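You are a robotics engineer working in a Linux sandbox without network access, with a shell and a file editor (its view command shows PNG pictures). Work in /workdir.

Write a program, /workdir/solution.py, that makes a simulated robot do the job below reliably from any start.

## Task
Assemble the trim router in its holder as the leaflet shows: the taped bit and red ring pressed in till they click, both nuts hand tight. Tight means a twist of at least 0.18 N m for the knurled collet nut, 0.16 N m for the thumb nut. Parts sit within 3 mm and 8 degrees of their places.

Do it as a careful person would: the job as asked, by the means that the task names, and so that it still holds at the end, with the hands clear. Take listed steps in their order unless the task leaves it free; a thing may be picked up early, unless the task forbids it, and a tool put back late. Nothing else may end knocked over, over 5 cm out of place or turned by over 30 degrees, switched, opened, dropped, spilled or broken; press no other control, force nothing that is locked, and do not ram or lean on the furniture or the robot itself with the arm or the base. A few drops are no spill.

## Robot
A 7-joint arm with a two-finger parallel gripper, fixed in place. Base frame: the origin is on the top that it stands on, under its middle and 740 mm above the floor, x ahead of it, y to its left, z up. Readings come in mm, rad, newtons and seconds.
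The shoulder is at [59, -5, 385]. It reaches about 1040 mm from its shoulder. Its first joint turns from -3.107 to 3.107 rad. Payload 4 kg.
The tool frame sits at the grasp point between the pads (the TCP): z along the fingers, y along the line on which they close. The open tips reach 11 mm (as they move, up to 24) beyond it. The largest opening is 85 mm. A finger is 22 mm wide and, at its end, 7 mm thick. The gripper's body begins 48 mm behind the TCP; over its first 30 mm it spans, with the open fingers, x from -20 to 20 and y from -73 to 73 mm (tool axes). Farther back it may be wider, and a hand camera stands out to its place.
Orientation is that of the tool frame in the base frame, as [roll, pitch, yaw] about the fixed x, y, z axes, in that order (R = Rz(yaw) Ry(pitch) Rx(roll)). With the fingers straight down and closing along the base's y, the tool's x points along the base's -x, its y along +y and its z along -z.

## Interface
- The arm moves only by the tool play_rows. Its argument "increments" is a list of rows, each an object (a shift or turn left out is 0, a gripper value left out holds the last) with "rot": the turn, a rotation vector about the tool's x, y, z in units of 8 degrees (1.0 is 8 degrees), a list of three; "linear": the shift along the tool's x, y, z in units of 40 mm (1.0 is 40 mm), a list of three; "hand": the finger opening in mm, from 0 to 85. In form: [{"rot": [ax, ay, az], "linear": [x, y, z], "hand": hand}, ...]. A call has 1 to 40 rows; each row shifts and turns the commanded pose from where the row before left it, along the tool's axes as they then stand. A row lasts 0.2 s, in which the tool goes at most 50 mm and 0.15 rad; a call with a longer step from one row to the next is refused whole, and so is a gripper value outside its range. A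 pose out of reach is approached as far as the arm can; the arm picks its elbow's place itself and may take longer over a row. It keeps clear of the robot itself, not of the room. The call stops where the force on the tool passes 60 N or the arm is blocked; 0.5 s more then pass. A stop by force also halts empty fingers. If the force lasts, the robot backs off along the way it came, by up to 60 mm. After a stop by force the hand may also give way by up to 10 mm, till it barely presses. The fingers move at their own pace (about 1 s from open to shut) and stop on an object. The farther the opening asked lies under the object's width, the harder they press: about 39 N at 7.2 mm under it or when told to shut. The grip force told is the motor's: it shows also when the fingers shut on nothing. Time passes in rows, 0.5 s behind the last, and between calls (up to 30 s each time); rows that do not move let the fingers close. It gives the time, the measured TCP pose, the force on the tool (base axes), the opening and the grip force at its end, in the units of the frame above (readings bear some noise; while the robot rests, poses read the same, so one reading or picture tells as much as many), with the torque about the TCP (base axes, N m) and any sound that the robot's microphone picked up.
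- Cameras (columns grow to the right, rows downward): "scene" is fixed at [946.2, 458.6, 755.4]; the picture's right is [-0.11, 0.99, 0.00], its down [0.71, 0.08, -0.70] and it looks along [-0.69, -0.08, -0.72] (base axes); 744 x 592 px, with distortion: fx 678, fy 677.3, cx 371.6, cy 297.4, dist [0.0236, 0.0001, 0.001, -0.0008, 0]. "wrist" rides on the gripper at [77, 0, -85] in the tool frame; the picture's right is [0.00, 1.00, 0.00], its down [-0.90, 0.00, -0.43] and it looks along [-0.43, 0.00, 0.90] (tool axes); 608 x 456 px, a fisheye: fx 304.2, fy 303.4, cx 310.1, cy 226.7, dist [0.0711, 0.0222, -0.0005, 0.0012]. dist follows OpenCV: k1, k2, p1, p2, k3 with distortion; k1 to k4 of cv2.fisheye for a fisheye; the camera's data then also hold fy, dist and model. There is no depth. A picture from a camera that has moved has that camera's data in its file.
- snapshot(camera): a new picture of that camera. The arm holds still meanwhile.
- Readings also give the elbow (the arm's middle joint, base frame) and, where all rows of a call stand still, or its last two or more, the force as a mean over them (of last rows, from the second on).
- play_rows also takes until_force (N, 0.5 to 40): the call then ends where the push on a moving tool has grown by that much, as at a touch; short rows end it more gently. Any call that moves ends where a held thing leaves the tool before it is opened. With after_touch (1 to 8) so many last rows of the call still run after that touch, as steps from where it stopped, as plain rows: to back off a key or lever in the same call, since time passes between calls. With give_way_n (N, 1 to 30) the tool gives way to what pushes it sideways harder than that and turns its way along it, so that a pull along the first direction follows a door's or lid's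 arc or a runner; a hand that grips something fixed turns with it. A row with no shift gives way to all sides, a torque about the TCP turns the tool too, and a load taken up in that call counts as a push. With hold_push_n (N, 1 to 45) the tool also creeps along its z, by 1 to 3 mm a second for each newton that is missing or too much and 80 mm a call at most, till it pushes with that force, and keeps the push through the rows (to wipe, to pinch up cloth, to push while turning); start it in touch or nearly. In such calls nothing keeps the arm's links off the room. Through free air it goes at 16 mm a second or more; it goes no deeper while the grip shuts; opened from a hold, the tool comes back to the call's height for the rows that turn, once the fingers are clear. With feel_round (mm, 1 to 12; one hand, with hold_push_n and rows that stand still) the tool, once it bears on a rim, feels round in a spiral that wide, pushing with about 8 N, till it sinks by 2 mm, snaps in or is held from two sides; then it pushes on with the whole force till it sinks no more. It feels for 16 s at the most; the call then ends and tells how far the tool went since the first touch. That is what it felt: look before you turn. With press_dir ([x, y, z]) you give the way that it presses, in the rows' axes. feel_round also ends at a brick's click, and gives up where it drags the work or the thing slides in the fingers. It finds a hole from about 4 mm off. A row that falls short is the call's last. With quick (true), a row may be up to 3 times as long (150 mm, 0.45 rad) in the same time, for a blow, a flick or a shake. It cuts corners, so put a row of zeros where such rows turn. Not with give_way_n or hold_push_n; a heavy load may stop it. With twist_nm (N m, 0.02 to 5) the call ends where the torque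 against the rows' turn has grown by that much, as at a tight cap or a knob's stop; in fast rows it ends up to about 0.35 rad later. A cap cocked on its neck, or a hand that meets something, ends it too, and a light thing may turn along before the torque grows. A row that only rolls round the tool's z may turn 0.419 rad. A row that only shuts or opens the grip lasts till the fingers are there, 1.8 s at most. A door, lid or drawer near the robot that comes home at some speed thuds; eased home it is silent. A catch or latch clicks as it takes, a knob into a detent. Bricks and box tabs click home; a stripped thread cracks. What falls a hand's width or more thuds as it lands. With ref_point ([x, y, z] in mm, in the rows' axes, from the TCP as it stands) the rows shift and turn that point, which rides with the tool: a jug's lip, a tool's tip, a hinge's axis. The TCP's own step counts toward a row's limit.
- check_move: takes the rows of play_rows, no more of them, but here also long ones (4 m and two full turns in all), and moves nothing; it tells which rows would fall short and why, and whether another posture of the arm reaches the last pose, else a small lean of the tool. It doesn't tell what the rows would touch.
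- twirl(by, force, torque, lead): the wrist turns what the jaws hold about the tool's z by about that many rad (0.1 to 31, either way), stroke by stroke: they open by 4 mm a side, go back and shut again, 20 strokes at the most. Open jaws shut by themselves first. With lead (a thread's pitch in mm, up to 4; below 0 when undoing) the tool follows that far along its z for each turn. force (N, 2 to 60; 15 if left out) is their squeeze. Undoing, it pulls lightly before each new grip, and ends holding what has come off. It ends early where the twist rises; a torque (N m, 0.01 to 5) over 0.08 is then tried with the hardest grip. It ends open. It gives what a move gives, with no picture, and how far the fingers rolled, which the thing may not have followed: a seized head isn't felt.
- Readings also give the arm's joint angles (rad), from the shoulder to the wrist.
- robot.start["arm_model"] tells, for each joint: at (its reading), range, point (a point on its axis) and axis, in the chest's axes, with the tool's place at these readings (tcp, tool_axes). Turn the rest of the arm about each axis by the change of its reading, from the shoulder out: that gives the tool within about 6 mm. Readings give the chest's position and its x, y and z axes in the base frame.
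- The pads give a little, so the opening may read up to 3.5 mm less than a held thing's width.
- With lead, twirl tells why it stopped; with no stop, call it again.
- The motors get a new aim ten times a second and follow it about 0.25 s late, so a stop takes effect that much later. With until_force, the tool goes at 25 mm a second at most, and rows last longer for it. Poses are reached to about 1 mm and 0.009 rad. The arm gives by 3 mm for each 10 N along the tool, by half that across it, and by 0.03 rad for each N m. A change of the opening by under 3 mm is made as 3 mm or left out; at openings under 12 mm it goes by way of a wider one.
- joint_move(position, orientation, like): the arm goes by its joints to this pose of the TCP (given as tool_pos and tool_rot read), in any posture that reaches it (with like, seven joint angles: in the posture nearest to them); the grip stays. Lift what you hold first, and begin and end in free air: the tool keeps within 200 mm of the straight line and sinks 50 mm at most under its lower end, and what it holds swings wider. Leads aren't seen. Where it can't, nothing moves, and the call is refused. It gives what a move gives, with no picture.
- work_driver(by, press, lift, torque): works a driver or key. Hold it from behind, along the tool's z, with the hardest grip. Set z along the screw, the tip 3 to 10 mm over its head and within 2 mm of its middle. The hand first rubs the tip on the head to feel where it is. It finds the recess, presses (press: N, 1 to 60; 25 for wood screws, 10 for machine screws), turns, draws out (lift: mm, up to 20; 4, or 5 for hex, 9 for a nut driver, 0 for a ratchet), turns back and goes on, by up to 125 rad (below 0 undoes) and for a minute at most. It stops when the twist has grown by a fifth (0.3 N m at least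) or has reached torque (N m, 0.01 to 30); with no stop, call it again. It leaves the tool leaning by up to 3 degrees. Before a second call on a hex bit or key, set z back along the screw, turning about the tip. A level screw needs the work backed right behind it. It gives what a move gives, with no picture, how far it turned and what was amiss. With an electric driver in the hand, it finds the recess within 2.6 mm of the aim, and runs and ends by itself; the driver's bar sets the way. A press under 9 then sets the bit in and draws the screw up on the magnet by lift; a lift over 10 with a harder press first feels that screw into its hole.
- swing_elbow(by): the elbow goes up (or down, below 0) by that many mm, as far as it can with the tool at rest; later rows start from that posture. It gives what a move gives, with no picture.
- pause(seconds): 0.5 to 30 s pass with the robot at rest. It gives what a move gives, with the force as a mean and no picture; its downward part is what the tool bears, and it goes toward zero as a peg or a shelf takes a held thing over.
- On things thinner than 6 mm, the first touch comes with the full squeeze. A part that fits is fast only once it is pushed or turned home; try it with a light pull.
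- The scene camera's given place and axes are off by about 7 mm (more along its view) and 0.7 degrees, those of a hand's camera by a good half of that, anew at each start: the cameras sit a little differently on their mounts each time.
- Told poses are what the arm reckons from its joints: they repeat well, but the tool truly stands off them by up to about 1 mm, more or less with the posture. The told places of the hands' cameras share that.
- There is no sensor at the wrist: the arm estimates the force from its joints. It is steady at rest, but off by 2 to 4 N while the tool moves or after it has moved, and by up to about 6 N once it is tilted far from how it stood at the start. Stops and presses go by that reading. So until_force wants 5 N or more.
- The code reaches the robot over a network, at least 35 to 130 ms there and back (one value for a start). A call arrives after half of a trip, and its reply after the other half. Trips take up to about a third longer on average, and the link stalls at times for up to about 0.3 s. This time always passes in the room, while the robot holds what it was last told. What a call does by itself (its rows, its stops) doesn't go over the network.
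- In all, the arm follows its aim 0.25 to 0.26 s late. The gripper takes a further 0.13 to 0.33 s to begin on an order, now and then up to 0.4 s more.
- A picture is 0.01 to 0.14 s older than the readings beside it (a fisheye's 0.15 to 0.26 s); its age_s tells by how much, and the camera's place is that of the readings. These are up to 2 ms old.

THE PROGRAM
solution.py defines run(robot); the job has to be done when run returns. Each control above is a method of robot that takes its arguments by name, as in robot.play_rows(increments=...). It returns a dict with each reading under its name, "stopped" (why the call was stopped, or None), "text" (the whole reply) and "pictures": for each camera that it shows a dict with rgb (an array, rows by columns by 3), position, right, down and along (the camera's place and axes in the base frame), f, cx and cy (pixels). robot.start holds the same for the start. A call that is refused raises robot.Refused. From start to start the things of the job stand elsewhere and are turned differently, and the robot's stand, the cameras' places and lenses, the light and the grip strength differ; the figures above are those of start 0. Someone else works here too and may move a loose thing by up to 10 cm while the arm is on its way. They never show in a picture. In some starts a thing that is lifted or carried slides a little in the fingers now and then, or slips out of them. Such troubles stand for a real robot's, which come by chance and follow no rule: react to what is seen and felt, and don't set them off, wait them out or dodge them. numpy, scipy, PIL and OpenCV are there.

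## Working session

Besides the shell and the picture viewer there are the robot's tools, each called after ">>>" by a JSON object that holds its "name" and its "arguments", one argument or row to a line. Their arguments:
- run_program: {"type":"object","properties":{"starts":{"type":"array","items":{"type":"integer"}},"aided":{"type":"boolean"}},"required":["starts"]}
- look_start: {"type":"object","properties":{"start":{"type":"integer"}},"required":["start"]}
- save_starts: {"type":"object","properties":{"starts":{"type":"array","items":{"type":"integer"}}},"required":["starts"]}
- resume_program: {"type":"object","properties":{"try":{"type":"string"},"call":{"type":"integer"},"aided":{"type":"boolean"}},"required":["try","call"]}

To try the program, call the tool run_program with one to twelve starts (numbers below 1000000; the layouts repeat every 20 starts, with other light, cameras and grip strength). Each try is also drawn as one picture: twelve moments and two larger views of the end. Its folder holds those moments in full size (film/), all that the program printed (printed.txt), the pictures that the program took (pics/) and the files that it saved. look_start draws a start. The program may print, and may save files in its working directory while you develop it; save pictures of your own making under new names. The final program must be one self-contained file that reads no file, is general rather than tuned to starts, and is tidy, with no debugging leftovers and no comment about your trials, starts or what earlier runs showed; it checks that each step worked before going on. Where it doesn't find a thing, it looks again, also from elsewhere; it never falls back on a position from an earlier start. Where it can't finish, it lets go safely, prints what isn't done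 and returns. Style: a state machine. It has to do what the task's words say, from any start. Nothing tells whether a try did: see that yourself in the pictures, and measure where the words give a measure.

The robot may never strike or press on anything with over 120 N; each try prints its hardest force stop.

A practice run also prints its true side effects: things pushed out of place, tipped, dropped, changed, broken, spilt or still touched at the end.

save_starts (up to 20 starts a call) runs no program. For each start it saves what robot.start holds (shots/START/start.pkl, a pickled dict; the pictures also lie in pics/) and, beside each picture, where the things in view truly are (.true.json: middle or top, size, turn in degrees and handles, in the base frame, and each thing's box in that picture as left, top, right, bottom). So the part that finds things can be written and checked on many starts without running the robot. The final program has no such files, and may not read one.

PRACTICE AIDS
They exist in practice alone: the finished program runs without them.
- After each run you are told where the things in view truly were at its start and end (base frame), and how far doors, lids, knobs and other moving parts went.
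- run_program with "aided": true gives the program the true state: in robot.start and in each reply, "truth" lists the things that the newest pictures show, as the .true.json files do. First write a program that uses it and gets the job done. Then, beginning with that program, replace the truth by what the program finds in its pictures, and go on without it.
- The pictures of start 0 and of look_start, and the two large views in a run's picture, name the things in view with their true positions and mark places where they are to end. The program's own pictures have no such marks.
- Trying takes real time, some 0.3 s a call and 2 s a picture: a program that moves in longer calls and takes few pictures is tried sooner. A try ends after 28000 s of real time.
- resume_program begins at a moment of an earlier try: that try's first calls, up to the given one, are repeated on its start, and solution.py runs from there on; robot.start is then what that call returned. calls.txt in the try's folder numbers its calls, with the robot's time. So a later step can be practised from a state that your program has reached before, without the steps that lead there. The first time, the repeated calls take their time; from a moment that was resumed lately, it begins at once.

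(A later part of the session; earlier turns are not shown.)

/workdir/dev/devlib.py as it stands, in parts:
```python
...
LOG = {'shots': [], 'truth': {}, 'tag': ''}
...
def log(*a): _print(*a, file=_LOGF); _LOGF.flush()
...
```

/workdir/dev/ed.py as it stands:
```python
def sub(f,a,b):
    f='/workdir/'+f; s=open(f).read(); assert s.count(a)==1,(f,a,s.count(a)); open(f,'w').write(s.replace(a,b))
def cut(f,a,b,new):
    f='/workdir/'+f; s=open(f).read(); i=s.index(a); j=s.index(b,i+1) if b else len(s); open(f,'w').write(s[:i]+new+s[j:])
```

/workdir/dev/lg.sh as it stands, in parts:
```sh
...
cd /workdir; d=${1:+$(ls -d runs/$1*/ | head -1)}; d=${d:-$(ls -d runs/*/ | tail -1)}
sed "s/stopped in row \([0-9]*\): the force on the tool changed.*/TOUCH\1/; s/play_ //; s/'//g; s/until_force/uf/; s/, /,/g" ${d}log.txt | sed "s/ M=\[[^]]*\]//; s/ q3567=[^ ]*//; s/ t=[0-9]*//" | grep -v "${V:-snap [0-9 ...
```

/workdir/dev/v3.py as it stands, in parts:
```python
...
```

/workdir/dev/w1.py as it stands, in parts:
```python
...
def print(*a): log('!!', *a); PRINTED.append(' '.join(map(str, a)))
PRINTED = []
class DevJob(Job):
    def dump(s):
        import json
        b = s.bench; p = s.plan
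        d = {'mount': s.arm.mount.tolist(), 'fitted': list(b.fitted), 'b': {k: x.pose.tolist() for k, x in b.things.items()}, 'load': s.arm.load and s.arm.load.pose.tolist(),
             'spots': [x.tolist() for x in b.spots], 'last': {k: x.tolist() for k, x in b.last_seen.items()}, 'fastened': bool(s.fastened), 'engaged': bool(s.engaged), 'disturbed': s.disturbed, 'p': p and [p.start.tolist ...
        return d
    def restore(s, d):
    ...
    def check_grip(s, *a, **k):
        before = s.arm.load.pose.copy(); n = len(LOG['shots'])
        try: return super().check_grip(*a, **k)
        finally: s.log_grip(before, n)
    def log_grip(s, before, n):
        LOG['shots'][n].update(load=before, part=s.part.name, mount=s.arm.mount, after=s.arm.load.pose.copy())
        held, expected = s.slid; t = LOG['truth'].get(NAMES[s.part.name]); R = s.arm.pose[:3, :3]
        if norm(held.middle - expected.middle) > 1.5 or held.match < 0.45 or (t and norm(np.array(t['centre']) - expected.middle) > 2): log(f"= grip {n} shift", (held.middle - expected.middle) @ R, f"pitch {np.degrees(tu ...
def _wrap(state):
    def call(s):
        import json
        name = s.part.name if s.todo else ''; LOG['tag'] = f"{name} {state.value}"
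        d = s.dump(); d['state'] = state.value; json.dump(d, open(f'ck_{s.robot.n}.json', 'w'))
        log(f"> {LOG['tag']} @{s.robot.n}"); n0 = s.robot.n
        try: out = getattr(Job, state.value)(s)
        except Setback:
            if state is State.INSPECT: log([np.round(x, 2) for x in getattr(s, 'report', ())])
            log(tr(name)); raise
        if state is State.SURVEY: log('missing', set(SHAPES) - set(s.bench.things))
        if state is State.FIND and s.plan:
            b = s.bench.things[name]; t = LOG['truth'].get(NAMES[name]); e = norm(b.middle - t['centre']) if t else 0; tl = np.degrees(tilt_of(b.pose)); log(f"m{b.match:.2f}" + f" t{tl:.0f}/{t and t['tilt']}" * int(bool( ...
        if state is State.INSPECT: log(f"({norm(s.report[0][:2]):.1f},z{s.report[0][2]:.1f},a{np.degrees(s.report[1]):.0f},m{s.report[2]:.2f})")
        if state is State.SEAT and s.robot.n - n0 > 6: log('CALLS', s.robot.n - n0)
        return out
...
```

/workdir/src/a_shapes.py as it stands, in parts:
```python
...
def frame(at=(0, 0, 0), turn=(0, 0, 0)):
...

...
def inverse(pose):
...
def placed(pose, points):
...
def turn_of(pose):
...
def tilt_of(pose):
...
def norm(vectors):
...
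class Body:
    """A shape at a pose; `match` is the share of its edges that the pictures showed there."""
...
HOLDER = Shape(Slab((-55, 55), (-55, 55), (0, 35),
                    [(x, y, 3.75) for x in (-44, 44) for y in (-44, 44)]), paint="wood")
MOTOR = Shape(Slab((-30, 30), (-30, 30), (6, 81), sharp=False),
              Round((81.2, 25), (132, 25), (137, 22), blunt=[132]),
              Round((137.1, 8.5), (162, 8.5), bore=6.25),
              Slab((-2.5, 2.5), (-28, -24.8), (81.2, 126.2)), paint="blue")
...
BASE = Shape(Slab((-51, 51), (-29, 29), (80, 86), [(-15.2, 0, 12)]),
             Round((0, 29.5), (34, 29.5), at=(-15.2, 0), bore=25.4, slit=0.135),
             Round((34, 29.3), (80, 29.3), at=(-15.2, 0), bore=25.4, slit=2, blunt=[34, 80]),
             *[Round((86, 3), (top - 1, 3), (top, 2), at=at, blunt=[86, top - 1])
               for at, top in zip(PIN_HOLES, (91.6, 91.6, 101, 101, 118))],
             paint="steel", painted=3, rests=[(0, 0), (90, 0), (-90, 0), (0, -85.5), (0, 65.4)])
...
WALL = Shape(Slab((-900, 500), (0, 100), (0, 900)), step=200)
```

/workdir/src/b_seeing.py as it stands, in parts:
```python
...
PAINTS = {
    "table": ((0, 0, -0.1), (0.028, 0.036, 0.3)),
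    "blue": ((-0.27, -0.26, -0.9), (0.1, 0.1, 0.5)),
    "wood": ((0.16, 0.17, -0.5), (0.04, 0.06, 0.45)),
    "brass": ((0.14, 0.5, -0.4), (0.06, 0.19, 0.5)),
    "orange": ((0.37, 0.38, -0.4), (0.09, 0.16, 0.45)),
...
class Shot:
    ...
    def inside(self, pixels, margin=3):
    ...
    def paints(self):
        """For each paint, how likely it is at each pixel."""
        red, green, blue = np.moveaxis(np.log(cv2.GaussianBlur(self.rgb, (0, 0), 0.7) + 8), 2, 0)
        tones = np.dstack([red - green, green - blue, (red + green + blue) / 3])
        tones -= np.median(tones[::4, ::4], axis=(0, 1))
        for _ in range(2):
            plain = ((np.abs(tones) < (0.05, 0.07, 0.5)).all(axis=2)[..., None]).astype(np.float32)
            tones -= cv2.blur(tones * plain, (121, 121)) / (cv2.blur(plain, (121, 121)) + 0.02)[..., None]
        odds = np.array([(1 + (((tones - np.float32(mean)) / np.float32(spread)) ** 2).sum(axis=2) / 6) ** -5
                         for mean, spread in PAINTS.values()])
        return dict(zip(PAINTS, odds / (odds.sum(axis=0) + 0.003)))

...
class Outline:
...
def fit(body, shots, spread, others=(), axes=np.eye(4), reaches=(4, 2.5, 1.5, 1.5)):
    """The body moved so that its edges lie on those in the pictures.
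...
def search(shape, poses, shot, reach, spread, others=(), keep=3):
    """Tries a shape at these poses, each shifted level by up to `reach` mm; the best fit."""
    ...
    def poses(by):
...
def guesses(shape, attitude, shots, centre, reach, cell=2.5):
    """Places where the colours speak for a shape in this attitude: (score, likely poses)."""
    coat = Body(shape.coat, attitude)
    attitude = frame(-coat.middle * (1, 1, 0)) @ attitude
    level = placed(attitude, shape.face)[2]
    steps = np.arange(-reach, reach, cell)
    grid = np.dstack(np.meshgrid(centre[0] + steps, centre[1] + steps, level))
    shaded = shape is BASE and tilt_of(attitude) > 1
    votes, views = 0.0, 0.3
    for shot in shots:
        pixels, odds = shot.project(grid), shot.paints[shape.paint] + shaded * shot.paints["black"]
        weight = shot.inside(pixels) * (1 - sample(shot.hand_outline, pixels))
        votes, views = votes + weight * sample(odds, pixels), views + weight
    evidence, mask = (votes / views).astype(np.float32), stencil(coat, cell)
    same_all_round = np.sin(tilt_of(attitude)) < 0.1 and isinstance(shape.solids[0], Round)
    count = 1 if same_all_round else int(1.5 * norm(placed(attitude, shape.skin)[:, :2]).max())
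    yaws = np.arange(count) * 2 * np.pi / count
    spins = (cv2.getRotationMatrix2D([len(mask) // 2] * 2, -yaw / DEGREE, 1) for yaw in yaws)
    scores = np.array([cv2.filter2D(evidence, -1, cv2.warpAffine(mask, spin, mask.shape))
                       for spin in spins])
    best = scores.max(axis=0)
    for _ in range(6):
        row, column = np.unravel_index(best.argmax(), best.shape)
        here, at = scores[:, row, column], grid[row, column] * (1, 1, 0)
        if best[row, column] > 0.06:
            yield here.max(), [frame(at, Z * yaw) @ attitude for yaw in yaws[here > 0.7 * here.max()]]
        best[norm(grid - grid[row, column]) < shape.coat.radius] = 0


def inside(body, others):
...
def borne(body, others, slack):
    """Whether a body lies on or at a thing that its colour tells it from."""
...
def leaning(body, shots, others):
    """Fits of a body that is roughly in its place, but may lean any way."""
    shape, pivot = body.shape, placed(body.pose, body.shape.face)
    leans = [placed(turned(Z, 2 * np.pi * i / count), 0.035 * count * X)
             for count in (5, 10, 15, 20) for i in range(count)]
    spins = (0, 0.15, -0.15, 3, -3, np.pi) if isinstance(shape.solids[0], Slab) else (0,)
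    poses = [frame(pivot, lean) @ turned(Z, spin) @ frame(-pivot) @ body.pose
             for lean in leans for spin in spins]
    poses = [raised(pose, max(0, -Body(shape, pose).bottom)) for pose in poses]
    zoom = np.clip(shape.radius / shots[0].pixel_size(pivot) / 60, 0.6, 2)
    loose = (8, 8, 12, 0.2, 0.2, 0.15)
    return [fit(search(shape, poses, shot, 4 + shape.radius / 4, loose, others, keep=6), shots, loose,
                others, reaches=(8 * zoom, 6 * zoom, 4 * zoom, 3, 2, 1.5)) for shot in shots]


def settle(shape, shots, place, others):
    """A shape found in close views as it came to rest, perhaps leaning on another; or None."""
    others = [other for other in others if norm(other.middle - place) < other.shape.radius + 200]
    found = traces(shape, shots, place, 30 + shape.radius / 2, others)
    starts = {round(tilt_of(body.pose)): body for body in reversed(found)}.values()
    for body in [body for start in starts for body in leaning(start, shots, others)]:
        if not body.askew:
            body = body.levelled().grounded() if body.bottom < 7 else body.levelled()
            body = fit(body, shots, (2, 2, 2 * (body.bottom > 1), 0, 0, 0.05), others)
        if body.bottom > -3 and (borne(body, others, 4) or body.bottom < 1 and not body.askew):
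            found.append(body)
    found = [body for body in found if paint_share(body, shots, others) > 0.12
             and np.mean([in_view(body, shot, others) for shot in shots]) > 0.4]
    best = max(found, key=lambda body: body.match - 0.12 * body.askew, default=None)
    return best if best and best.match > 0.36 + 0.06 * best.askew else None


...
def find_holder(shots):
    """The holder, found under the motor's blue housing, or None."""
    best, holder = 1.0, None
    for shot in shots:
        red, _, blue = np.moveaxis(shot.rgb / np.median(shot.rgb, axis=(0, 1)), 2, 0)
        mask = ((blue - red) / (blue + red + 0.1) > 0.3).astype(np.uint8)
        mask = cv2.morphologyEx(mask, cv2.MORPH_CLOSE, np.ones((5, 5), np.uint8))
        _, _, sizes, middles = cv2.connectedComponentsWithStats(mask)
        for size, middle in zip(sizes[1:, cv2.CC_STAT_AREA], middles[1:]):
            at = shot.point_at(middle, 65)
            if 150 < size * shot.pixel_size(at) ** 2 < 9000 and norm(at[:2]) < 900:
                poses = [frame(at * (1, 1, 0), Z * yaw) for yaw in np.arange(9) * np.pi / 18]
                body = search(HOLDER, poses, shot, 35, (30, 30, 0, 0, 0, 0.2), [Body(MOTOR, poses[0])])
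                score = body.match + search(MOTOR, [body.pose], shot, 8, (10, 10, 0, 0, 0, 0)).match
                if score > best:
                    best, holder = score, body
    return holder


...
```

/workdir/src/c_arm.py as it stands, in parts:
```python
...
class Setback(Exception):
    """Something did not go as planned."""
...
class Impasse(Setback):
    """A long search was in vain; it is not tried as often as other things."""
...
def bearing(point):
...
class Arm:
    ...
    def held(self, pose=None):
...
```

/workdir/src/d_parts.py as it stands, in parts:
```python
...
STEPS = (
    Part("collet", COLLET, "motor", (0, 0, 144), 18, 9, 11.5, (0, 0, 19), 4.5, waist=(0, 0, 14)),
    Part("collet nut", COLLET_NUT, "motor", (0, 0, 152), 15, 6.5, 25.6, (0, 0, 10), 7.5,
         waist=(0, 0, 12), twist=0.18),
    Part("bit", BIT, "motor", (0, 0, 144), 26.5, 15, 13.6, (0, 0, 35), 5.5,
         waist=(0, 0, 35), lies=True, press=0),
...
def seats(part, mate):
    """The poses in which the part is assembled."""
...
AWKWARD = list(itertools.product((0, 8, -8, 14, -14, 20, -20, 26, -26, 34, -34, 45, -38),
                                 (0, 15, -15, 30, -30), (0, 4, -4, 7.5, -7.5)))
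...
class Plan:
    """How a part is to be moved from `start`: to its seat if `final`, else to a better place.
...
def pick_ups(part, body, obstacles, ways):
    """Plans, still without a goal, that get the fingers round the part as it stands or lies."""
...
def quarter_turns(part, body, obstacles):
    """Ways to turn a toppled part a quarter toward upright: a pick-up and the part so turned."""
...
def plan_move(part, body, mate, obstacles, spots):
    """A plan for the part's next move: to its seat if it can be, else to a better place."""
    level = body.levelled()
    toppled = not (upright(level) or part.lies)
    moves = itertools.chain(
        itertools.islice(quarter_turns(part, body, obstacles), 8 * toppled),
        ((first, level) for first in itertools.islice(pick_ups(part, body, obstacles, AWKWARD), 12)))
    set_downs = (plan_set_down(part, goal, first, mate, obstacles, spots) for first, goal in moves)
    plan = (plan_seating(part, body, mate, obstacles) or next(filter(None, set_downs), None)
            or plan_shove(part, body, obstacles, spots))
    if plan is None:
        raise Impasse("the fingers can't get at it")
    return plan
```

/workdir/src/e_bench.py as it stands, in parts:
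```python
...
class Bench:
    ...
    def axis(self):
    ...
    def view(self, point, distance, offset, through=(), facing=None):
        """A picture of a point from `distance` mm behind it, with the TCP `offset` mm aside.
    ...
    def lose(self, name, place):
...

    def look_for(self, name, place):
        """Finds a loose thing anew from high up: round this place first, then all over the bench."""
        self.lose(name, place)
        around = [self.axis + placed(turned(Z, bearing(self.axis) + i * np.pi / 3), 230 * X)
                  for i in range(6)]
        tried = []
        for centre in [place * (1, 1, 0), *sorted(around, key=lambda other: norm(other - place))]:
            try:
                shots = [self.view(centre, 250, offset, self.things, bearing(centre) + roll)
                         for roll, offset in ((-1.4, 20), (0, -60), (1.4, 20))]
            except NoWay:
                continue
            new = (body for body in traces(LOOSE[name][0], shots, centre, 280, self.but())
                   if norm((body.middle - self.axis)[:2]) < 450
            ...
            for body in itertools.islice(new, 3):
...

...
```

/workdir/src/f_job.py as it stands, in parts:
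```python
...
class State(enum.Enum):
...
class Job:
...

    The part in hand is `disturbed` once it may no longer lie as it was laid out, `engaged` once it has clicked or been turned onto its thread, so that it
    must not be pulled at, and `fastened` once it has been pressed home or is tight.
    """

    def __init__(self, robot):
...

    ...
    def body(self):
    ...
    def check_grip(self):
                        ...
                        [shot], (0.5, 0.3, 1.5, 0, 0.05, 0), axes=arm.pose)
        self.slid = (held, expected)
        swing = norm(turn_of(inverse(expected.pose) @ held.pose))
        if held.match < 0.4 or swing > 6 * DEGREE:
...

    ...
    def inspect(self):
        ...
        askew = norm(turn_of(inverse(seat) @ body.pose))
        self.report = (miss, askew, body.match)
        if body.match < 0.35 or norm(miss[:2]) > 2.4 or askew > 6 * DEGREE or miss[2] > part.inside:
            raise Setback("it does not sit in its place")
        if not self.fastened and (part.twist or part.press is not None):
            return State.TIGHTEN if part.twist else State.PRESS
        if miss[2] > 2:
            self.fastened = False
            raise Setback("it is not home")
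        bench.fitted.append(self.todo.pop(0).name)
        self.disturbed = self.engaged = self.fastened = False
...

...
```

View /workdir/runs/025_start7/film.png

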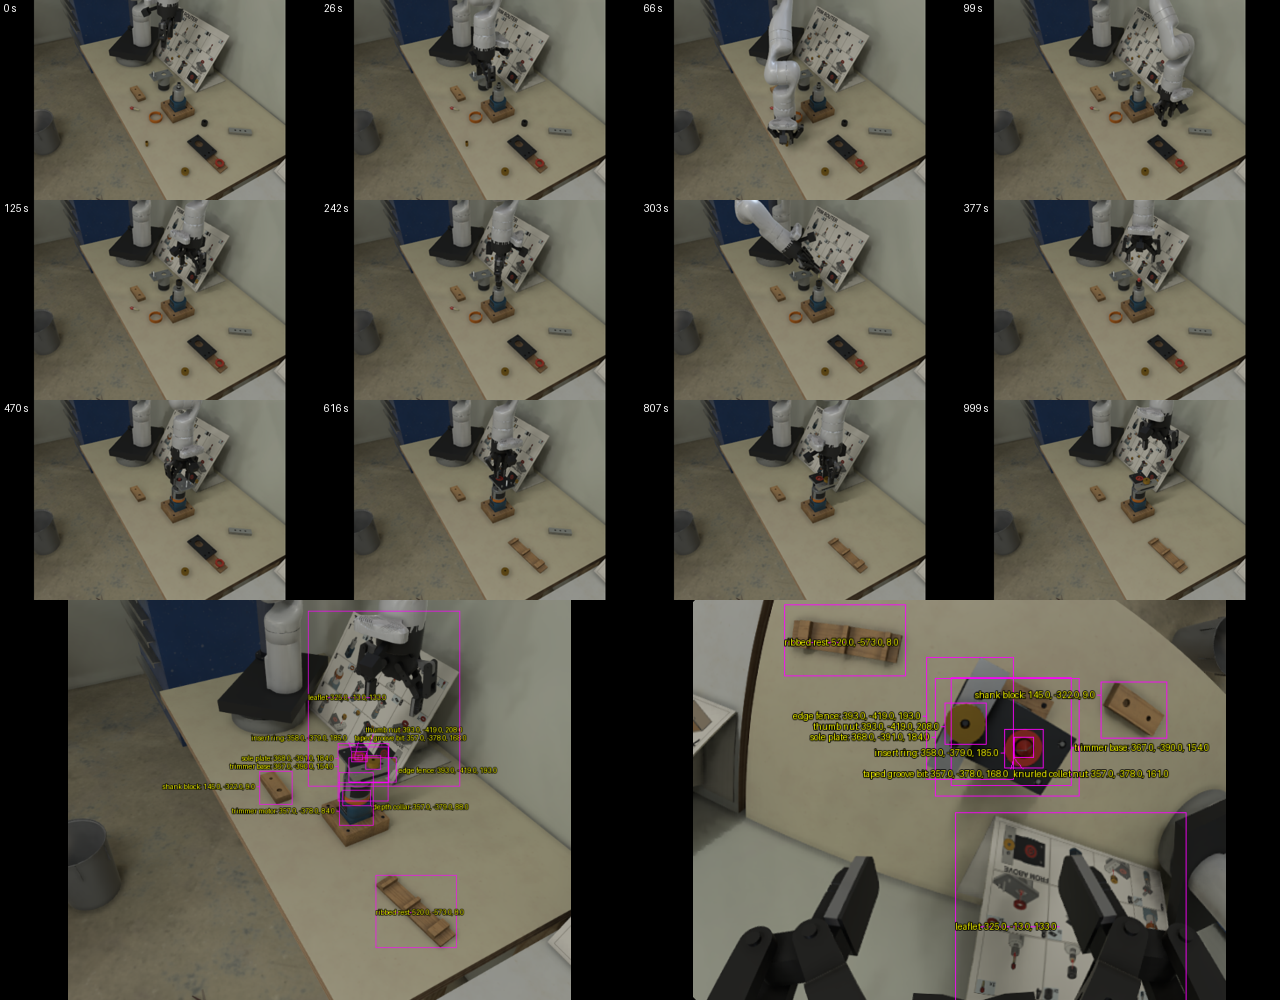

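```bash
cd /workdir/runs; for d in 025_*; do echo "## $d"; grep -h "heard\|twirl" $d/log.txt | sed 's/ M=\[[^]]*\]//; s/ q3567=[^ ]*//; s/ t=[0-9]*//; s/{.by.: 12[^}]*}//; s/w=[0-9./]*//' | cut -c1-260 | grep -v "twirl.*no stop" | sed 's/p=\[[^,]*,[^,]*,/z/' | awk '{print}' | head -14; done | cut -c1-200 | head -40; cd ../dev; python v3.py 025_start0:292:fence 025_start0:325:fence:3 2>&1 | tail -3
```

```text
## 025_start0
  #76 twirl  z 178.8] F=[1.8, 2.5, 0.0]   {'fingers rolled': 12.008, 'strokes': 5}
  #78 twirl  z 177.6] F=[-0.4, 2.4, -0.7]  the twist at the wrist rose to the torque asked for {'fingers rolled': 7.086, 'strokes': 5}
  #89 twirl  z 177.0] F=[1.1, 2.1, -1.5]  the twist at the wrist rose to the torque asked for {'fingers rolled': 0.192, 'strokes': 2}
  #143 play_ {'n': 2} z 213.0] F=[0.1, -3.2, 15.8]   {'heard': 'snap'}
  #281 play_ {'n': 2} z 211.1] F=[-0.5, -2.1, 21.4]   {'heard': 'snap'}
  #300 play_ {'n': 16} z 257.2] F=[1.9, 1.9, -1.0]  stopped in row 6: the held thing left the tool; the commanded pose is now the measured one {'heard': 'thud'}
  #395 twirl  z 229.9] F=[1.2, 1.1, -1.2]   {'fingers rolled': 12.008, 'strokes': 5}
  #397 twirl  z 230.7] F=[0.1, 2.7, -2.7]   {'fingers rolled': 12.008, 'strokes': 6}
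  #399 twirl  z 227.2] F=[1.3, 1.4, -2.5]   {'fingers rolled': 12.008, 'strokes': 6}
  #401 twirl  z 226.6] F=[1.0, 2.5, -1.9]  the twist at the wrist rose to the torque asked for {'fingers rolled': 2.147, 'strokes': 3}
  #412 twirl  z 226.4] F=[2.6, 2.5, -1.7]  the twist at the wrist rose to the torque asked for {'fingers rolled': 0.192, 'strokes': 2}
## 025_start10
  #76 twirl  z 178.1] F=[-1.0, -1.4, 0.1]   {'fingers rolled': 12.008, 'strokes': 5}
  #78 twirl  z 176.9] F=[-0.7, -1.2, -0.6]  the twist at the wrist rose to the torque asked for {'fingers rolled': 6.807, 'strokes': 5}
  #89 twirl  z 177.0] F=[-0.7, -0.7, -0.2]  the twist at the wrist rose to the torque asked for {'fingers rolled': 0.209, 'strokes': 2}
  #143 play_ {'n': 2} z 214.1] F=[-2.4, 0.4, 14.8]   {'heard': 'snap'}
  #306 play_ {'n': 2} z 211.4] F=[-5.6, 5.6, 33.6]   {'heard': 'snap'}
  #367 twirl  z 231.3] F=[-0.3, -0.1, 0.6]   {'fingers rolled': 12.008, 'strokes': 5}
  #369 twirl  z 228.2] F=[0.1, -0.9, -0.7]   {'fingers rolled': 12.008, 'strokes': 6}
  #371 twirl  z 227.2] F=[-1.2, -0.7, -1.0]   {'fingers rolled': 12.008, 'strokes': 5}
  #373 twirl  z 226.1] F=[-0.4, -1.0, 0.0]  the twist at the wrist rose to the torque asked for {'fingers rolled': 1.676, 'strokes': 3}
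  #384 twirl  z 226.1] F=[-1.1, 0.0, 0.7]  the twist at the wrist rose to the torque asked for {'fingers rolled': 0.157, 'strokes': 2}
## 025_start11
  #76 twirl  z 178.4] F=[-0.1, -1.4, -0.1]   {'fingers rolled': 12.008, 'strokes': 5}
  #78 twirl  z 177.9] F=[0.3, 0.3, 0.7]  the twist at the wrist rose to the torque asked for {'fingers rolled': 7.086, 'strokes': 5}
  #89 twirl  z 177.2] F=[-1.5, -0.4, 1.6]  the twist at the wrist rose to the torque asked for {'fingers rolled': 0.035, 'strokes': 2}
  #161 play_ {'n': 2} z 213.8] F=[0.1, -0.7, 7.4]   {'heard': 'snap'}
  #347 play_ {'n': 2} z 211.0] F=[-7.1, 0.0, 28.3]   {'heard': 'snap'}
  #438 twirl  z 230.1] F=[-0.8, -1.5, 1.6]   {'fingers rolled': 12.008, 'strokes': 5}
  #440 twirl  z 228.4] F=[-0.4, -0.9, 0.5]   {'fingers rolled': 12.008, 'strokes': 6}
  #442 twirl  z 226.5] F=[-0.2, -0.9, 1.2]   {'fingers rolled': 12.008, 'strokes': 6}
  #444 twirl  z 226.3] F=[-0.3, -0.8, 0.8]  the twist at the wrist rose to the torque asked for {'fingers rolled': 1.71, 'strokes': 3}
  #455 twirl  z 226.1] F=[-0.8, -0.4, 0.9]  the twist at the wrist rose to the torque asked for {'fingers rolled': 0.035, 'strokes': 2}
## 025_start15
  #95 twirl  z 178.7] F=[0.1, 0.1, -0.7]   {'fingers rolled': 12.008, 'strokes': 5}
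  #97 twirl  z 178.4] F=[0.0, -0.1, -0.8]  the twist at the wrist rose to the torque asked for {'fingers rolled': 6.912, 'strokes': 5}
  #108 twirl  z 176.5] F=[1.7, -1.8, -0.5]  the twist at the wrist rose to the torque asked for {'fingers rolled': 0.035, 'strokes': 2}
  #201 play_ {'n': 2} z 213.5] F=[-3.1, 6.2, 31.9]   {'heard': 'snap'}
  #337 play_ {'n': 2} z 211.2] F=[-3.0, 1.9, 19.0]   {'heard': 'snap'}
```

View /workdir/pics/v.png

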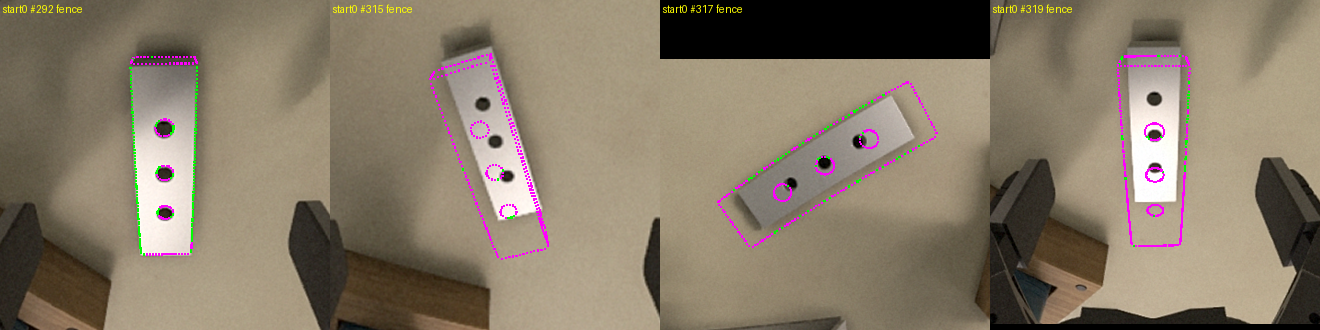

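```bash
cd /workdir/runs; grep -h "heard" 025_start7/log.txt 025_start8/log.txt| cut -c1-220; sed -n '/bit press/,/COLLAR\|collar find/p' 025_start7/log.txt | cut -c1-170 | head -70
```

```text
  #144 play_ {'n': 2} t=342 p=[357.0, -378.5, 213.8] F=[-0.3, 3.2, 15.2] M=[-0.07, 0.07, 0.05] w=0.0/26.9 q3567=0.2,-0.2,0.9,0.2  {'heard': 'snap'}
  #304 play_ {'n': 2} t=614 p=[357.8, -379.1, 211.1] F=[-3.1, 4.7, 23.2] M=[0.11, 0.2, 0.01] w=18.9/1.1 q3567=0.4,-0.3,0.9,0.2  {'heard': 'snap'}
  #165 play_ {'n': 2} t=402 p=[83.8, -370.6, 213.6] F=[-0.1, 2.8, 8.7] M=[-0.24, -0.18, 0.0] w=0.0/35.2 q3567=-0.0,0.0,0.7,-0.0  {'heard': 'snap'}
  #281 play_ {'n': 2} t=602 p=[84.9, -371.9, 211.4] F=[-2.5, 4.8, 20.5] M=[-0.06, -0.07, 0.16] w=18.5/0.6 q3567=0.5,-0.3,0.7,0.3  {'heard': 'snap'}
> bit press @132
  #133 play_ {'n': 15} t=330 p=[356.5, -378.4, 246.2] F=[-2.3, -0.6, 2.3] M=[0.06, -0.26, 0.03] w=85.1/0.0 q3567=0.2,-0.2,1.0,0.1  
  #134 play_ {'n': 1, 'hand': 0.0} t=332 p=[356.5, -378.4, 246.2] F=[-2.1, -0.6, 2.3] M=[0.08, -0.24, 0.03] w=0.0/29.0 q3567=0.2,-0.2,1.0,0.1  
  #135 play_ {'n': 2} t=333 p=[355.7, -378.0, 228.7] F=[-1.9, 1.2, 2.1] M=[-0.18, -0.21, 0.0] w=0.0/29.8 q3567=0.2,-0.2,0.9,0.1  
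  #136 play_ {'until_force': 6.0, 'n': 13} t=334 p=[356.4, -378.1, 223.7] F=[-1.6, 1.4, 0.2] M=[-0.23, -0.17, 0.02] w=0.0/29.6 q3567=0.2,-0.2,0.9,0.2 stopped in row 6: th
  #137 play_ {'n': 2} t=335 p=[356.6, -378.2, 222.5] F=[-1.5, 1.7, 2.1] M=[-0.3, -0.22, 0.01] w=0.0/26.8 q3567=0.2,-0.2,0.9,0.2  
  #138 play_ {'n': 2} t=336 p=[356.4, -378.5, 222.2] F=[-1.0, 2.5, 5.8] M=[-0.27, -0.21, 0.01] w=0.0/26.7 q3567=0.2,-0.2,0.9,0.2  
  #139 play_ {'n': 2} t=337 p=[356.9, -378.4, 220.2] F=[-1.0, 0.9, 5.3] M=[-0.19, -0.13, 0.0] w=0.0/26.7 q3567=0.2,-0.2,0.9,0.2  
  #140 play_ {'n': 2} t=338 p=[356.7, -378.4, 219.2] F=[-0.6, 2.1, 7.2] M=[-0.16, -0.1, 0.03] w=0.0/26.9 q3567=0.2,-0.2,0.9,0.2  
  #141 play_ {'n': 2} t=339 p=[356.6, -378.5, 217.9] F=[-0.8, 2.6, 9.4] M=[-0.15, -0.09, 0.04] w=0.0/26.9 q3567=0.2,-0.2,0.9,0.2  
  #142 play_ {'n': 2} t=340 p=[356.7, -378.6, 217.3] F=[-1.2, 3.4, 12.6] M=[-0.17, -0.11, 0.04] w=0.0/27.2 q3567=0.2,-0.2,0.9,0.2  
  #143 play_ {'n': 2} t=341 p=[356.8, -378.6, 216.9] F=[-1.9, 4.3, 15.8] M=[-0.16, -0.1, 0.05] w=0.0/27.0 q3567=0.2,-0.2,0.9,0.2  
  #144 play_ {'n': 2} t=342 p=[357.0, -378.5, 213.8] F=[-0.3, 3.2, 15.2] M=[-0.07, 0.07, 0.05] w=0.0/26.9 q3567=0.2,-0.2,0.9,0.2  {'heard': 'snap'}
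  #145 play_ {'n': 4} t=343 p=[356.0, -378.0, 228.6] F=[0.1, 2.3, 0.6] M=[-0.24, 0.03, -0.1] w=0.0/29.6 q3567=0.2,-0.2,0.9,0.1  
  #146 play_ {'n': 2} t=344 p=[355.7, -377.7, 240.4] F=[-1.6, 1.5, 0.8] M=[-0.04, -0.15, -0.06] w=0.0/29.7 q3567=0.2,-0.2,0.9,0.1  
> bit inspect @146
  #147 play_ {'n': 19} t=349 p=[340.1, -390.5, 246.0] F=[-2.5, 2.3, 2.1] M=[-0.16, -0.32, -0.03] w=0.0/29.7 q3567=0.7,-0.4,1.0,-1.1  
  #148 play_ {'n': 1, 'hand': 85.0} t=351 p=[340.1, -390.5, 245.9] F=[-2.4, 2.3, 2.1] M=[-0.17, -0.31, -0.03] w=85.1/0.1 q3567=0.7,-0.4,1.0,-1.1  
  #149 snap 37 bit inspect
  #150 play_ {'n': 11} t=353 p=[374.8, -331.7, 250.6] F=[-1.4, -0.7, 1.7] M=[0.18, -0.27, -0.06] w=85.1/0.0 q3567=0.5,-0.3,1.0,-0.8  
  #151 snap 38 bit inspect
[array([-0.69, -0.76,  2.05]), np.float64(0.02), np.float64(0.63)]
T[[357.0, -378.0, 168.0] y179 t0]
!! bit, inspect: it is not home
> bit recover @151
> bit find @151
  #152 play_ {'n': 9} t=356 p=[349.6, -386.7, 257.5] F=[0.1, -0.2, 2.3] M=[-0.04, 0.0, 0.11] w=85.1/0.0 q3567=0.6,-0.4,1.0,-1.0  
  #153 snap 39 bit find
  #154 play_ {'n': 17} t=360 p=[315.7, -328.5, 257.4] F=[-1.4, 0.5, 0.6] M=[0.05, -0.17, -0.03] w=85.1/0.1 q3567=0.3,-0.1,0.9,0.1  
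  #155 snap 40 bit find
  #156 play_ {'n': 17} t=364 p=[364.9, -375.6, 258.2] F=[-1.2, 0.4, 0.8] M=[-0.04, -0.11, 0.08] w=85.1/0.0 q3567=-0.1,0.0,1.0,1.3  
  #157 snap 41 bit find
  #158 play_ {'n': 8} t=368 p=[295.8, -403.8, 264.1] F=[-1.5, 0.9, 0.8] M=[-0.06, -0.15, -0.02] w=85.1/0.1 q3567=-0.1,0.0,1.0,1.4  
  #159 snap 42 bit find
m0.93 t9/0 z147 ERR4
> bit inspect @159
  #160 play_ {'n': 25} t=374 p=[346.6, -396.9, 237.2] F=[-1.7, 1.7, 0.3] M=[-0.31, -0.21, -0.03] w=85.1/0.0 q3567=0.5,-0.4,1.0,-0.7  
  #161 snap 43 bit inspect
  #162 play_ {'n': 11} t=377 p=[347.1, -328.7, 243.2] F=[-1.1, 1.1, 2.2] M=[-0.06, -0.14, -0.01] w=85.1/0.1 q3567=0.4,-0.3,0.9,-0.3  
  #163 snap 44 bit inspect
(0.8,z1.6,a1,m0.54)
> bit press @163
  #164 play_ {'n': 11} t=380 p=[356.9, -378.9, 238.0] F=[-1.3, 3.6, -1.1] M=[-0.45, -0.13, 0.16] w=85.1/0.0 q3567=0.3,-0.2,0.9,0.2  
  #165 play_ {'n': 1, 'hand': 0.0} t=382 p=[356.9, -379.0, 238.0] F=[-1.3, 3.7, -1.1] M=[-0.46, -0.14, 0.16] w=0.0/29.8 q3567=0.3,-0.2,0.9,0.2  
  #166 play_ {'n': 2} t=383 p=[356.2, -379.4, 220.1] F=[-1.4, 2.3, 0.4] M=[-0.27, -0.22, 0.03] w=0.0/29.8 q3567=0.3,-0.2,0.9,0.2  
  #167 play_ {'until_force': 6.0, 'n': 13} t=385 p=[357.3, -378.9, 214.2] F=[-1.6, 1.2, 2.5] M=[-0.05, -0.22, -0.04] w=0.0/26.5 q3567=0.3,-0.2,0.9,0.2 stopped in row 6: t
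  #168 play_ {'n': 2} t=386 p=[356.6, -378.9, 219.3] F=[-2.0, 1.1, 1.1] M=[-0.02, -0.22, 0.01] w=0.0/30.0 q3567=0.3,-0.2,0.9,0.2  
  #169 play_ {'n': 2} t=387 p=[356.4, -379.3, 231.0] F=[-2.3, 1.5, 0.3] M=[-0.27, -0.28, 0.05] w=0.0/29.6 q3567=0.3,-0.2,0.9,0.2  
> bit inspect @169
  #170 play_ {'n': 15} t=390 p=[348.6, -397.6, 236.3] F=[-1.7, 2.0, 0.5] M=[-0.27, -0.12, 0.09] w=0.0/29.7 q3567=0.5,-0.4,1.0,-0.7  
  #171 play_ {'n': 1, 'hand': 85.0} t=392 p=[348.6, -397.5, 236.2] F=[-1.6, 1.8, 0.4] M=[-0.24, -0.11, 0.09] w=85.1/0.0 q3567=0.5,-0.4,1.0,-0.7  
  #172 snap 45 bit inspect
  #173 play_ {'n': 11} t=395 p=[349.3, -329.3, 241.0] F=[-2.1, 0.6, 1.1] M=[-0.09, -0.34, 0.05] w=85.1/0.0 q3567=0.4,-0.3,0.9,-0.3  
  #174 snap 46 bit inspect
(0.4,z0.5,a0,m0.53)
> collar find @174
```

```bash
cd /workdir/dev; python - <<'E'
from ed import *
sub('src/f_job.py','''        self.slid = (held, expected)
''','')
sub('src/f_job.py','''        self.report = (miss, askew, body.match)
''','')
sub('src/f_job.py','''    The part in hand is `disturbed` once it may no longer lie as it was laid out, `engaged` once it has clicked or been turned onto its thread, so that it
    must not be pulled at, and `fastened` once it has been pressed home or is tight.
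''','''    The part in hand is `disturbed` once it may no longer lie as it was laid out, `engaged` once
    it has clicked or been turned onto its thread, so that it must not be pulled at, and
    `fastened` once it has been pressed home or is tight.
''')
sub('src/f_job.py','''        if not self.fastened and (part.twist or part.press is not None):
            return State.TIGHTEN if part.twist else State.PRESS
        if miss[2] > 2:
            self.fastened = False
            raise Setback("it is not home")
''','''        home = miss[2] < 2
        if (part.twist or part.press is not None) and not (self.fastened and home):
            self.setbacks += self.fastened
            return State.TIGHTEN if part.twist else State.PRESS
        if not home:
            raise Setback("it is not home")
''')
sub('dev/w1.py','''        before = s.arm.load.pose.copy(); n = len(LOG['shots'])
''','''        before = s.arm.load.pose.copy(); n = len(LOG['shots']); s.expected = s.arm.held()
''')
sub('dev/w1.py','held, expected = s.slid;',"held, expected = LOG['fit'], s.expected;")
sub('dev/w1.py','''PRINTED = []
''','''PRINTED = []
_best_fit = best_fit
def best_fit(*a, **k): LOG['fit'] = _best_fit(*a, **k); return LOG['fit']
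def report(s, name):
    part = next(p for p in STEPS if p.name == name); body = LOG['fit']
    seat = min(seats(part, s.bench.things[part.mate]), key=lambda pose: norm(turn_of(inverse(pose) @ body.pose))); miss = body.middle - placed(seat, part.shape.middle)
    log(f"({norm(miss[:2]):.1f},z{miss[2]:.1f},a{np.degrees(norm(turn_of(inverse(seat) @ body.pose))):.0f},m{body.match:.2f})")
''')
sub('dev/w1.py',"log([np.round(x, 2) for x in getattr(s, 'report', ())])","report(s, name)")
cut('dev/w1.py',"        if state is State.INSPECT: log(f\"({norm(s.report","        if state is State.SEAT","        if state is State.INSPECT: report(s, name)\n")
E
cat ../src/[a-y]_*.py | awk 'length>100{print NR": "$0}'
```

```text
419:             tones -= cv2.blur(tones * plain, (121, 121)) / (cv2.blur(plain, (121, 121)) + 0.02)[..., None]
420:         odds = np.array([(1 + (((tones - np.float32(mean)) / np.float32(spread)) ** 2).sum(axis=2) / 6) ** -5
666:             yield here.max(), [frame(at, Z * yaw) @ attitude for yaw in yaws[here > 0.7 * here.max()]]
693:         if inside(coat, near) or (len(attitudes) > 1 and guess.bottom > 1 and not borne(guess, near, 9)):
728:     return [fit(search(shape, poses, shot, 4 + shape.radius / 4, loose, others, keep=6), shots, loose,
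771:     points = points[(points[:, 2] > 20) & (points[:, 2] < 270) & (norm((points - centre)[:, :2]) > 80)]
799:                 body = search(HOLDER, poses, shot, 35, (30, 30, 0, 0, 0, 0.2), [Body(MOTOR, poses[0])])
849:     """A tool pose as the wrist's bearing, radius and height, the lean about x and y, and the roll."""
1330:                 return Plan(body.pose, inverse(body.pose) @ tool, None, 0, 0, shifts[-1] @ body.pose)
1340:         ((first, level) for first in itertools.islice(pick_ups(part, body, obstacles, AWKWARD), 12)))
1383:         for lean, roll, farther in itertools.product((0, 15, -15, 30, -30, 42), range(-150, 151, 15),
1403:         """Pictures to look for the holder in: those at hand, then with the hand turned on the spot."""
1479:         self.spots = [np.r_[spot, 0] for spot in grid if cv2.pointPolygonTest(hull, spot, True) > 20]
1483:             back = max(placed(inverse(axes), body.skin)[:, 1].max() for body in [leaflet, *standing])
1495:                 shots.append(self.view(place, 65 + shape.radius, offset, [name], bearing(place) + roll))
1502:         """Finds a loose thing anew from high up: round this place first, then all over the bench."""
1537:         """Measures a piece of the router again, which may have been turned about the motor's axis."""
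1715:         if part.name not in bench.things and not bench.look_for(part.name, bench.last_seen[part.name]):
```

```bash
cd /workdir/dev; python - <<'E'
from ed import *
B='src/b_seeing.py'
cut(B,'''            plain = ((np.abs''','''        return dict(zip(PAINTS''','''            plain = (np.abs(tones) < (0.05, 0.07, 0.5)).all(axis=2).astype(np.float32)
            share = cv2.blur(plain, (121, 121)) + 0.02
            tones -= cv2.blur(tones * plain[..., None], (121, 121)) / share[..., None]
        squares = np.array([(((tones - mean) / spread) ** 2).sum(axis=2)
                            for mean, spread in np.float32(list(PAINTS.values()))])
        odds = (1 + squares / 6) ** -5
''')
sub(B,'''            yield here.max(), [frame(at, Z * yaw) @ attitude for yaw in yaws[here > 0.7 * here.max()]]
''','''            likely = yaws[here > 0.7 * here.max()]
            yield here.max(), [frame(at, Z * yaw) @ attitude for yaw in likely]
''')
sub(B,'''    shaded = shape is BASE and tilt_of(attitude) > 1
''','''    # A toppled base shows its dark grip and its shaded underside as well as its steel.
    shaded = shape is BASE and tilt_of(attitude) > 1
''')
sub(B,'''        if inside(coat, near) or (len(attitudes) > 1 and guess.bottom > 1 and not borne(guess, near, 9)):
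''','''        afloat = len(attitudes) > 1 and guess.bottom > 1 and not borne(guess, near, 9)
        if afloat or inside(coat, near):
''')
cut(B,'''    loose = (8, 8, 12, 0.2, 0.2, 0.15)''','''def settle''','''    loose, reaches = (8, 8, 12, 0.2, 0.2, 0.15), (8 * zoom, 6 * zoom, 4 * zoom, 3, 2, 1.5)
    rough = [search(shape, poses, shot, 4 + shape.radius / 4, loose, others, 6) for shot in shots]
    return [fit(body, shots, loose, others, reaches=reaches) for body in rough]


''')
sub(B,'''    points = points[(points[:, 2] > 20) & (points[:, 2] < 270) & (norm((points - centre)[:, :2]) > 80)]
''','''    points = points[(np.abs(points[:, 2] - 145) < 125) & (norm((points - centre)[:, :2]) > 80)]
''')
cut(B,'''                poses = [frame(at * (1, 1, 0), Z * yaw) for yaw in np.arange(9)''','''                if score > best''','''                poses = [frame(at * (1, 1, 0), Z * yaw) for yaw in np.arange(9) * np.pi / 18]
                motor = Body(MOTOR, poses[0])
                body = search(HOLDER, poses, shot, 35, (30, 30, 0, 0, 0, 0.2), [motor])
                score = body.match + search(MOTOR, [body.pose], shot, 8, (10, 10, 0, 0, 0, 0)).match
''')
sub('src/c_arm.py',"A tool pose as the wrist's bearing, radius and height, the lean about x and y, and the roll.","A tool pose as the wrist's bearing, radius and height, the lean about x and y, the roll.")
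D='src/d_parts.py'
sub(D,'''                return Plan(body.pose, inverse(body.pose) @ tool, None, 0, 0, shifts[-1] @ body.pose)
''','''                goal = shifts[-1] @ body.pose
                return Plan(body.pose, inverse(body.pose) @ tool, None, 0, 0, goal)
''')
cut(D,'''    moves = itertools.chain(''','''    set_downs =''','''    turns = itertools.islice(quarter_turns(part, body, obstacles), 8 * toppled)
    shifts = itertools.islice(pick_ups(part, body, obstacles, AWKWARD), 12)
    moves = itertools.chain(turns, ((first, level) for first in shifts))
''')
E_='src/e_bench.py'
sub(E_,'''        for lean, roll, farther in itertools.product((0, 15, -15, 30, -30, 42), range(-150, 151, 15),
                                                     (0, 40, 90, 150)):
''','''        leans, rolls = (0, 15, -15, 30, -30, 42), range(-150, 151, 15)
        for lean, roll, farther in itertools.product(leans, rolls, (0, 40, 90, 150)):
''')
sub(E_,"Pictures to look for the holder in: those at hand, then with the hand turned on the spot.","Pictures that may show the holder: those at hand, then with the hand turned round.")
sub(E_,"self.spots = [np.r_[spot, 0] for spot in grid if cv2.pointPolygonTest(hull, spot, True) > 20]","self.spots = [np.r_[at, 0] for at in grid if cv2.pointPolygonTest(hull, at, True) > 20]")
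sub(E_,'''            back = max(placed(inverse(axes), body.skin)[:, 1].max() for body in [leaflet, *standing])
            self.things["wall"] = Body(WALL, axes @ frame(back * Y))
''','''            skins = placed(inverse(axes), np.vstack([body.skin for body in [leaflet, *standing]]))
            self.things["wall"] = Body(WALL, axes @ frame(skins[:, 1].max() * Y))
''')
sub(E_,'''                shots.append(self.view(place, 65 + shape.radius, offset, [name], bearing(place) + roll))
''','''                facing = bearing(place) + roll
                shots.append(self.view(place, 65 + shape.radius, offset, [name], facing))
''')
sub(E_,'''    def look_for(self, name, place):
        """Finds a loose thing anew from high up: round this place first, then all over the bench."""
        self.lose(name, place)
''','''    def look_for(self, name, place):
        """Finds a loose thing anew from high up: round this place first, then all over."""
        self.lose(name, place)
''')
sub(E_,"Measures a piece of the router again, which may have been turned about the motor's axis.","Measures a piece of the router again, which may have turned about the motor's axis.")
sub('src/f_job.py','''        if part.name not in bench.things and not bench.look_for(part.name, bench.last_seen[part.name]):
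            raise Impasse("it is not to be seen")
''','''        if not (part.name in bench.things or bench.look_for(part.name, bench.last_seen[part.name])):
            raise Impasse("it is not to be seen")
''')
E
cat ../src/[a-y]_*.py | awk 'length>100{print NR": "$0}'; ./mk.sh w1.py; rm -f ../runs/02[0-4]*/shots*.pkl.none; du -sh ../runs
```

```text
1.2G	../runs
```

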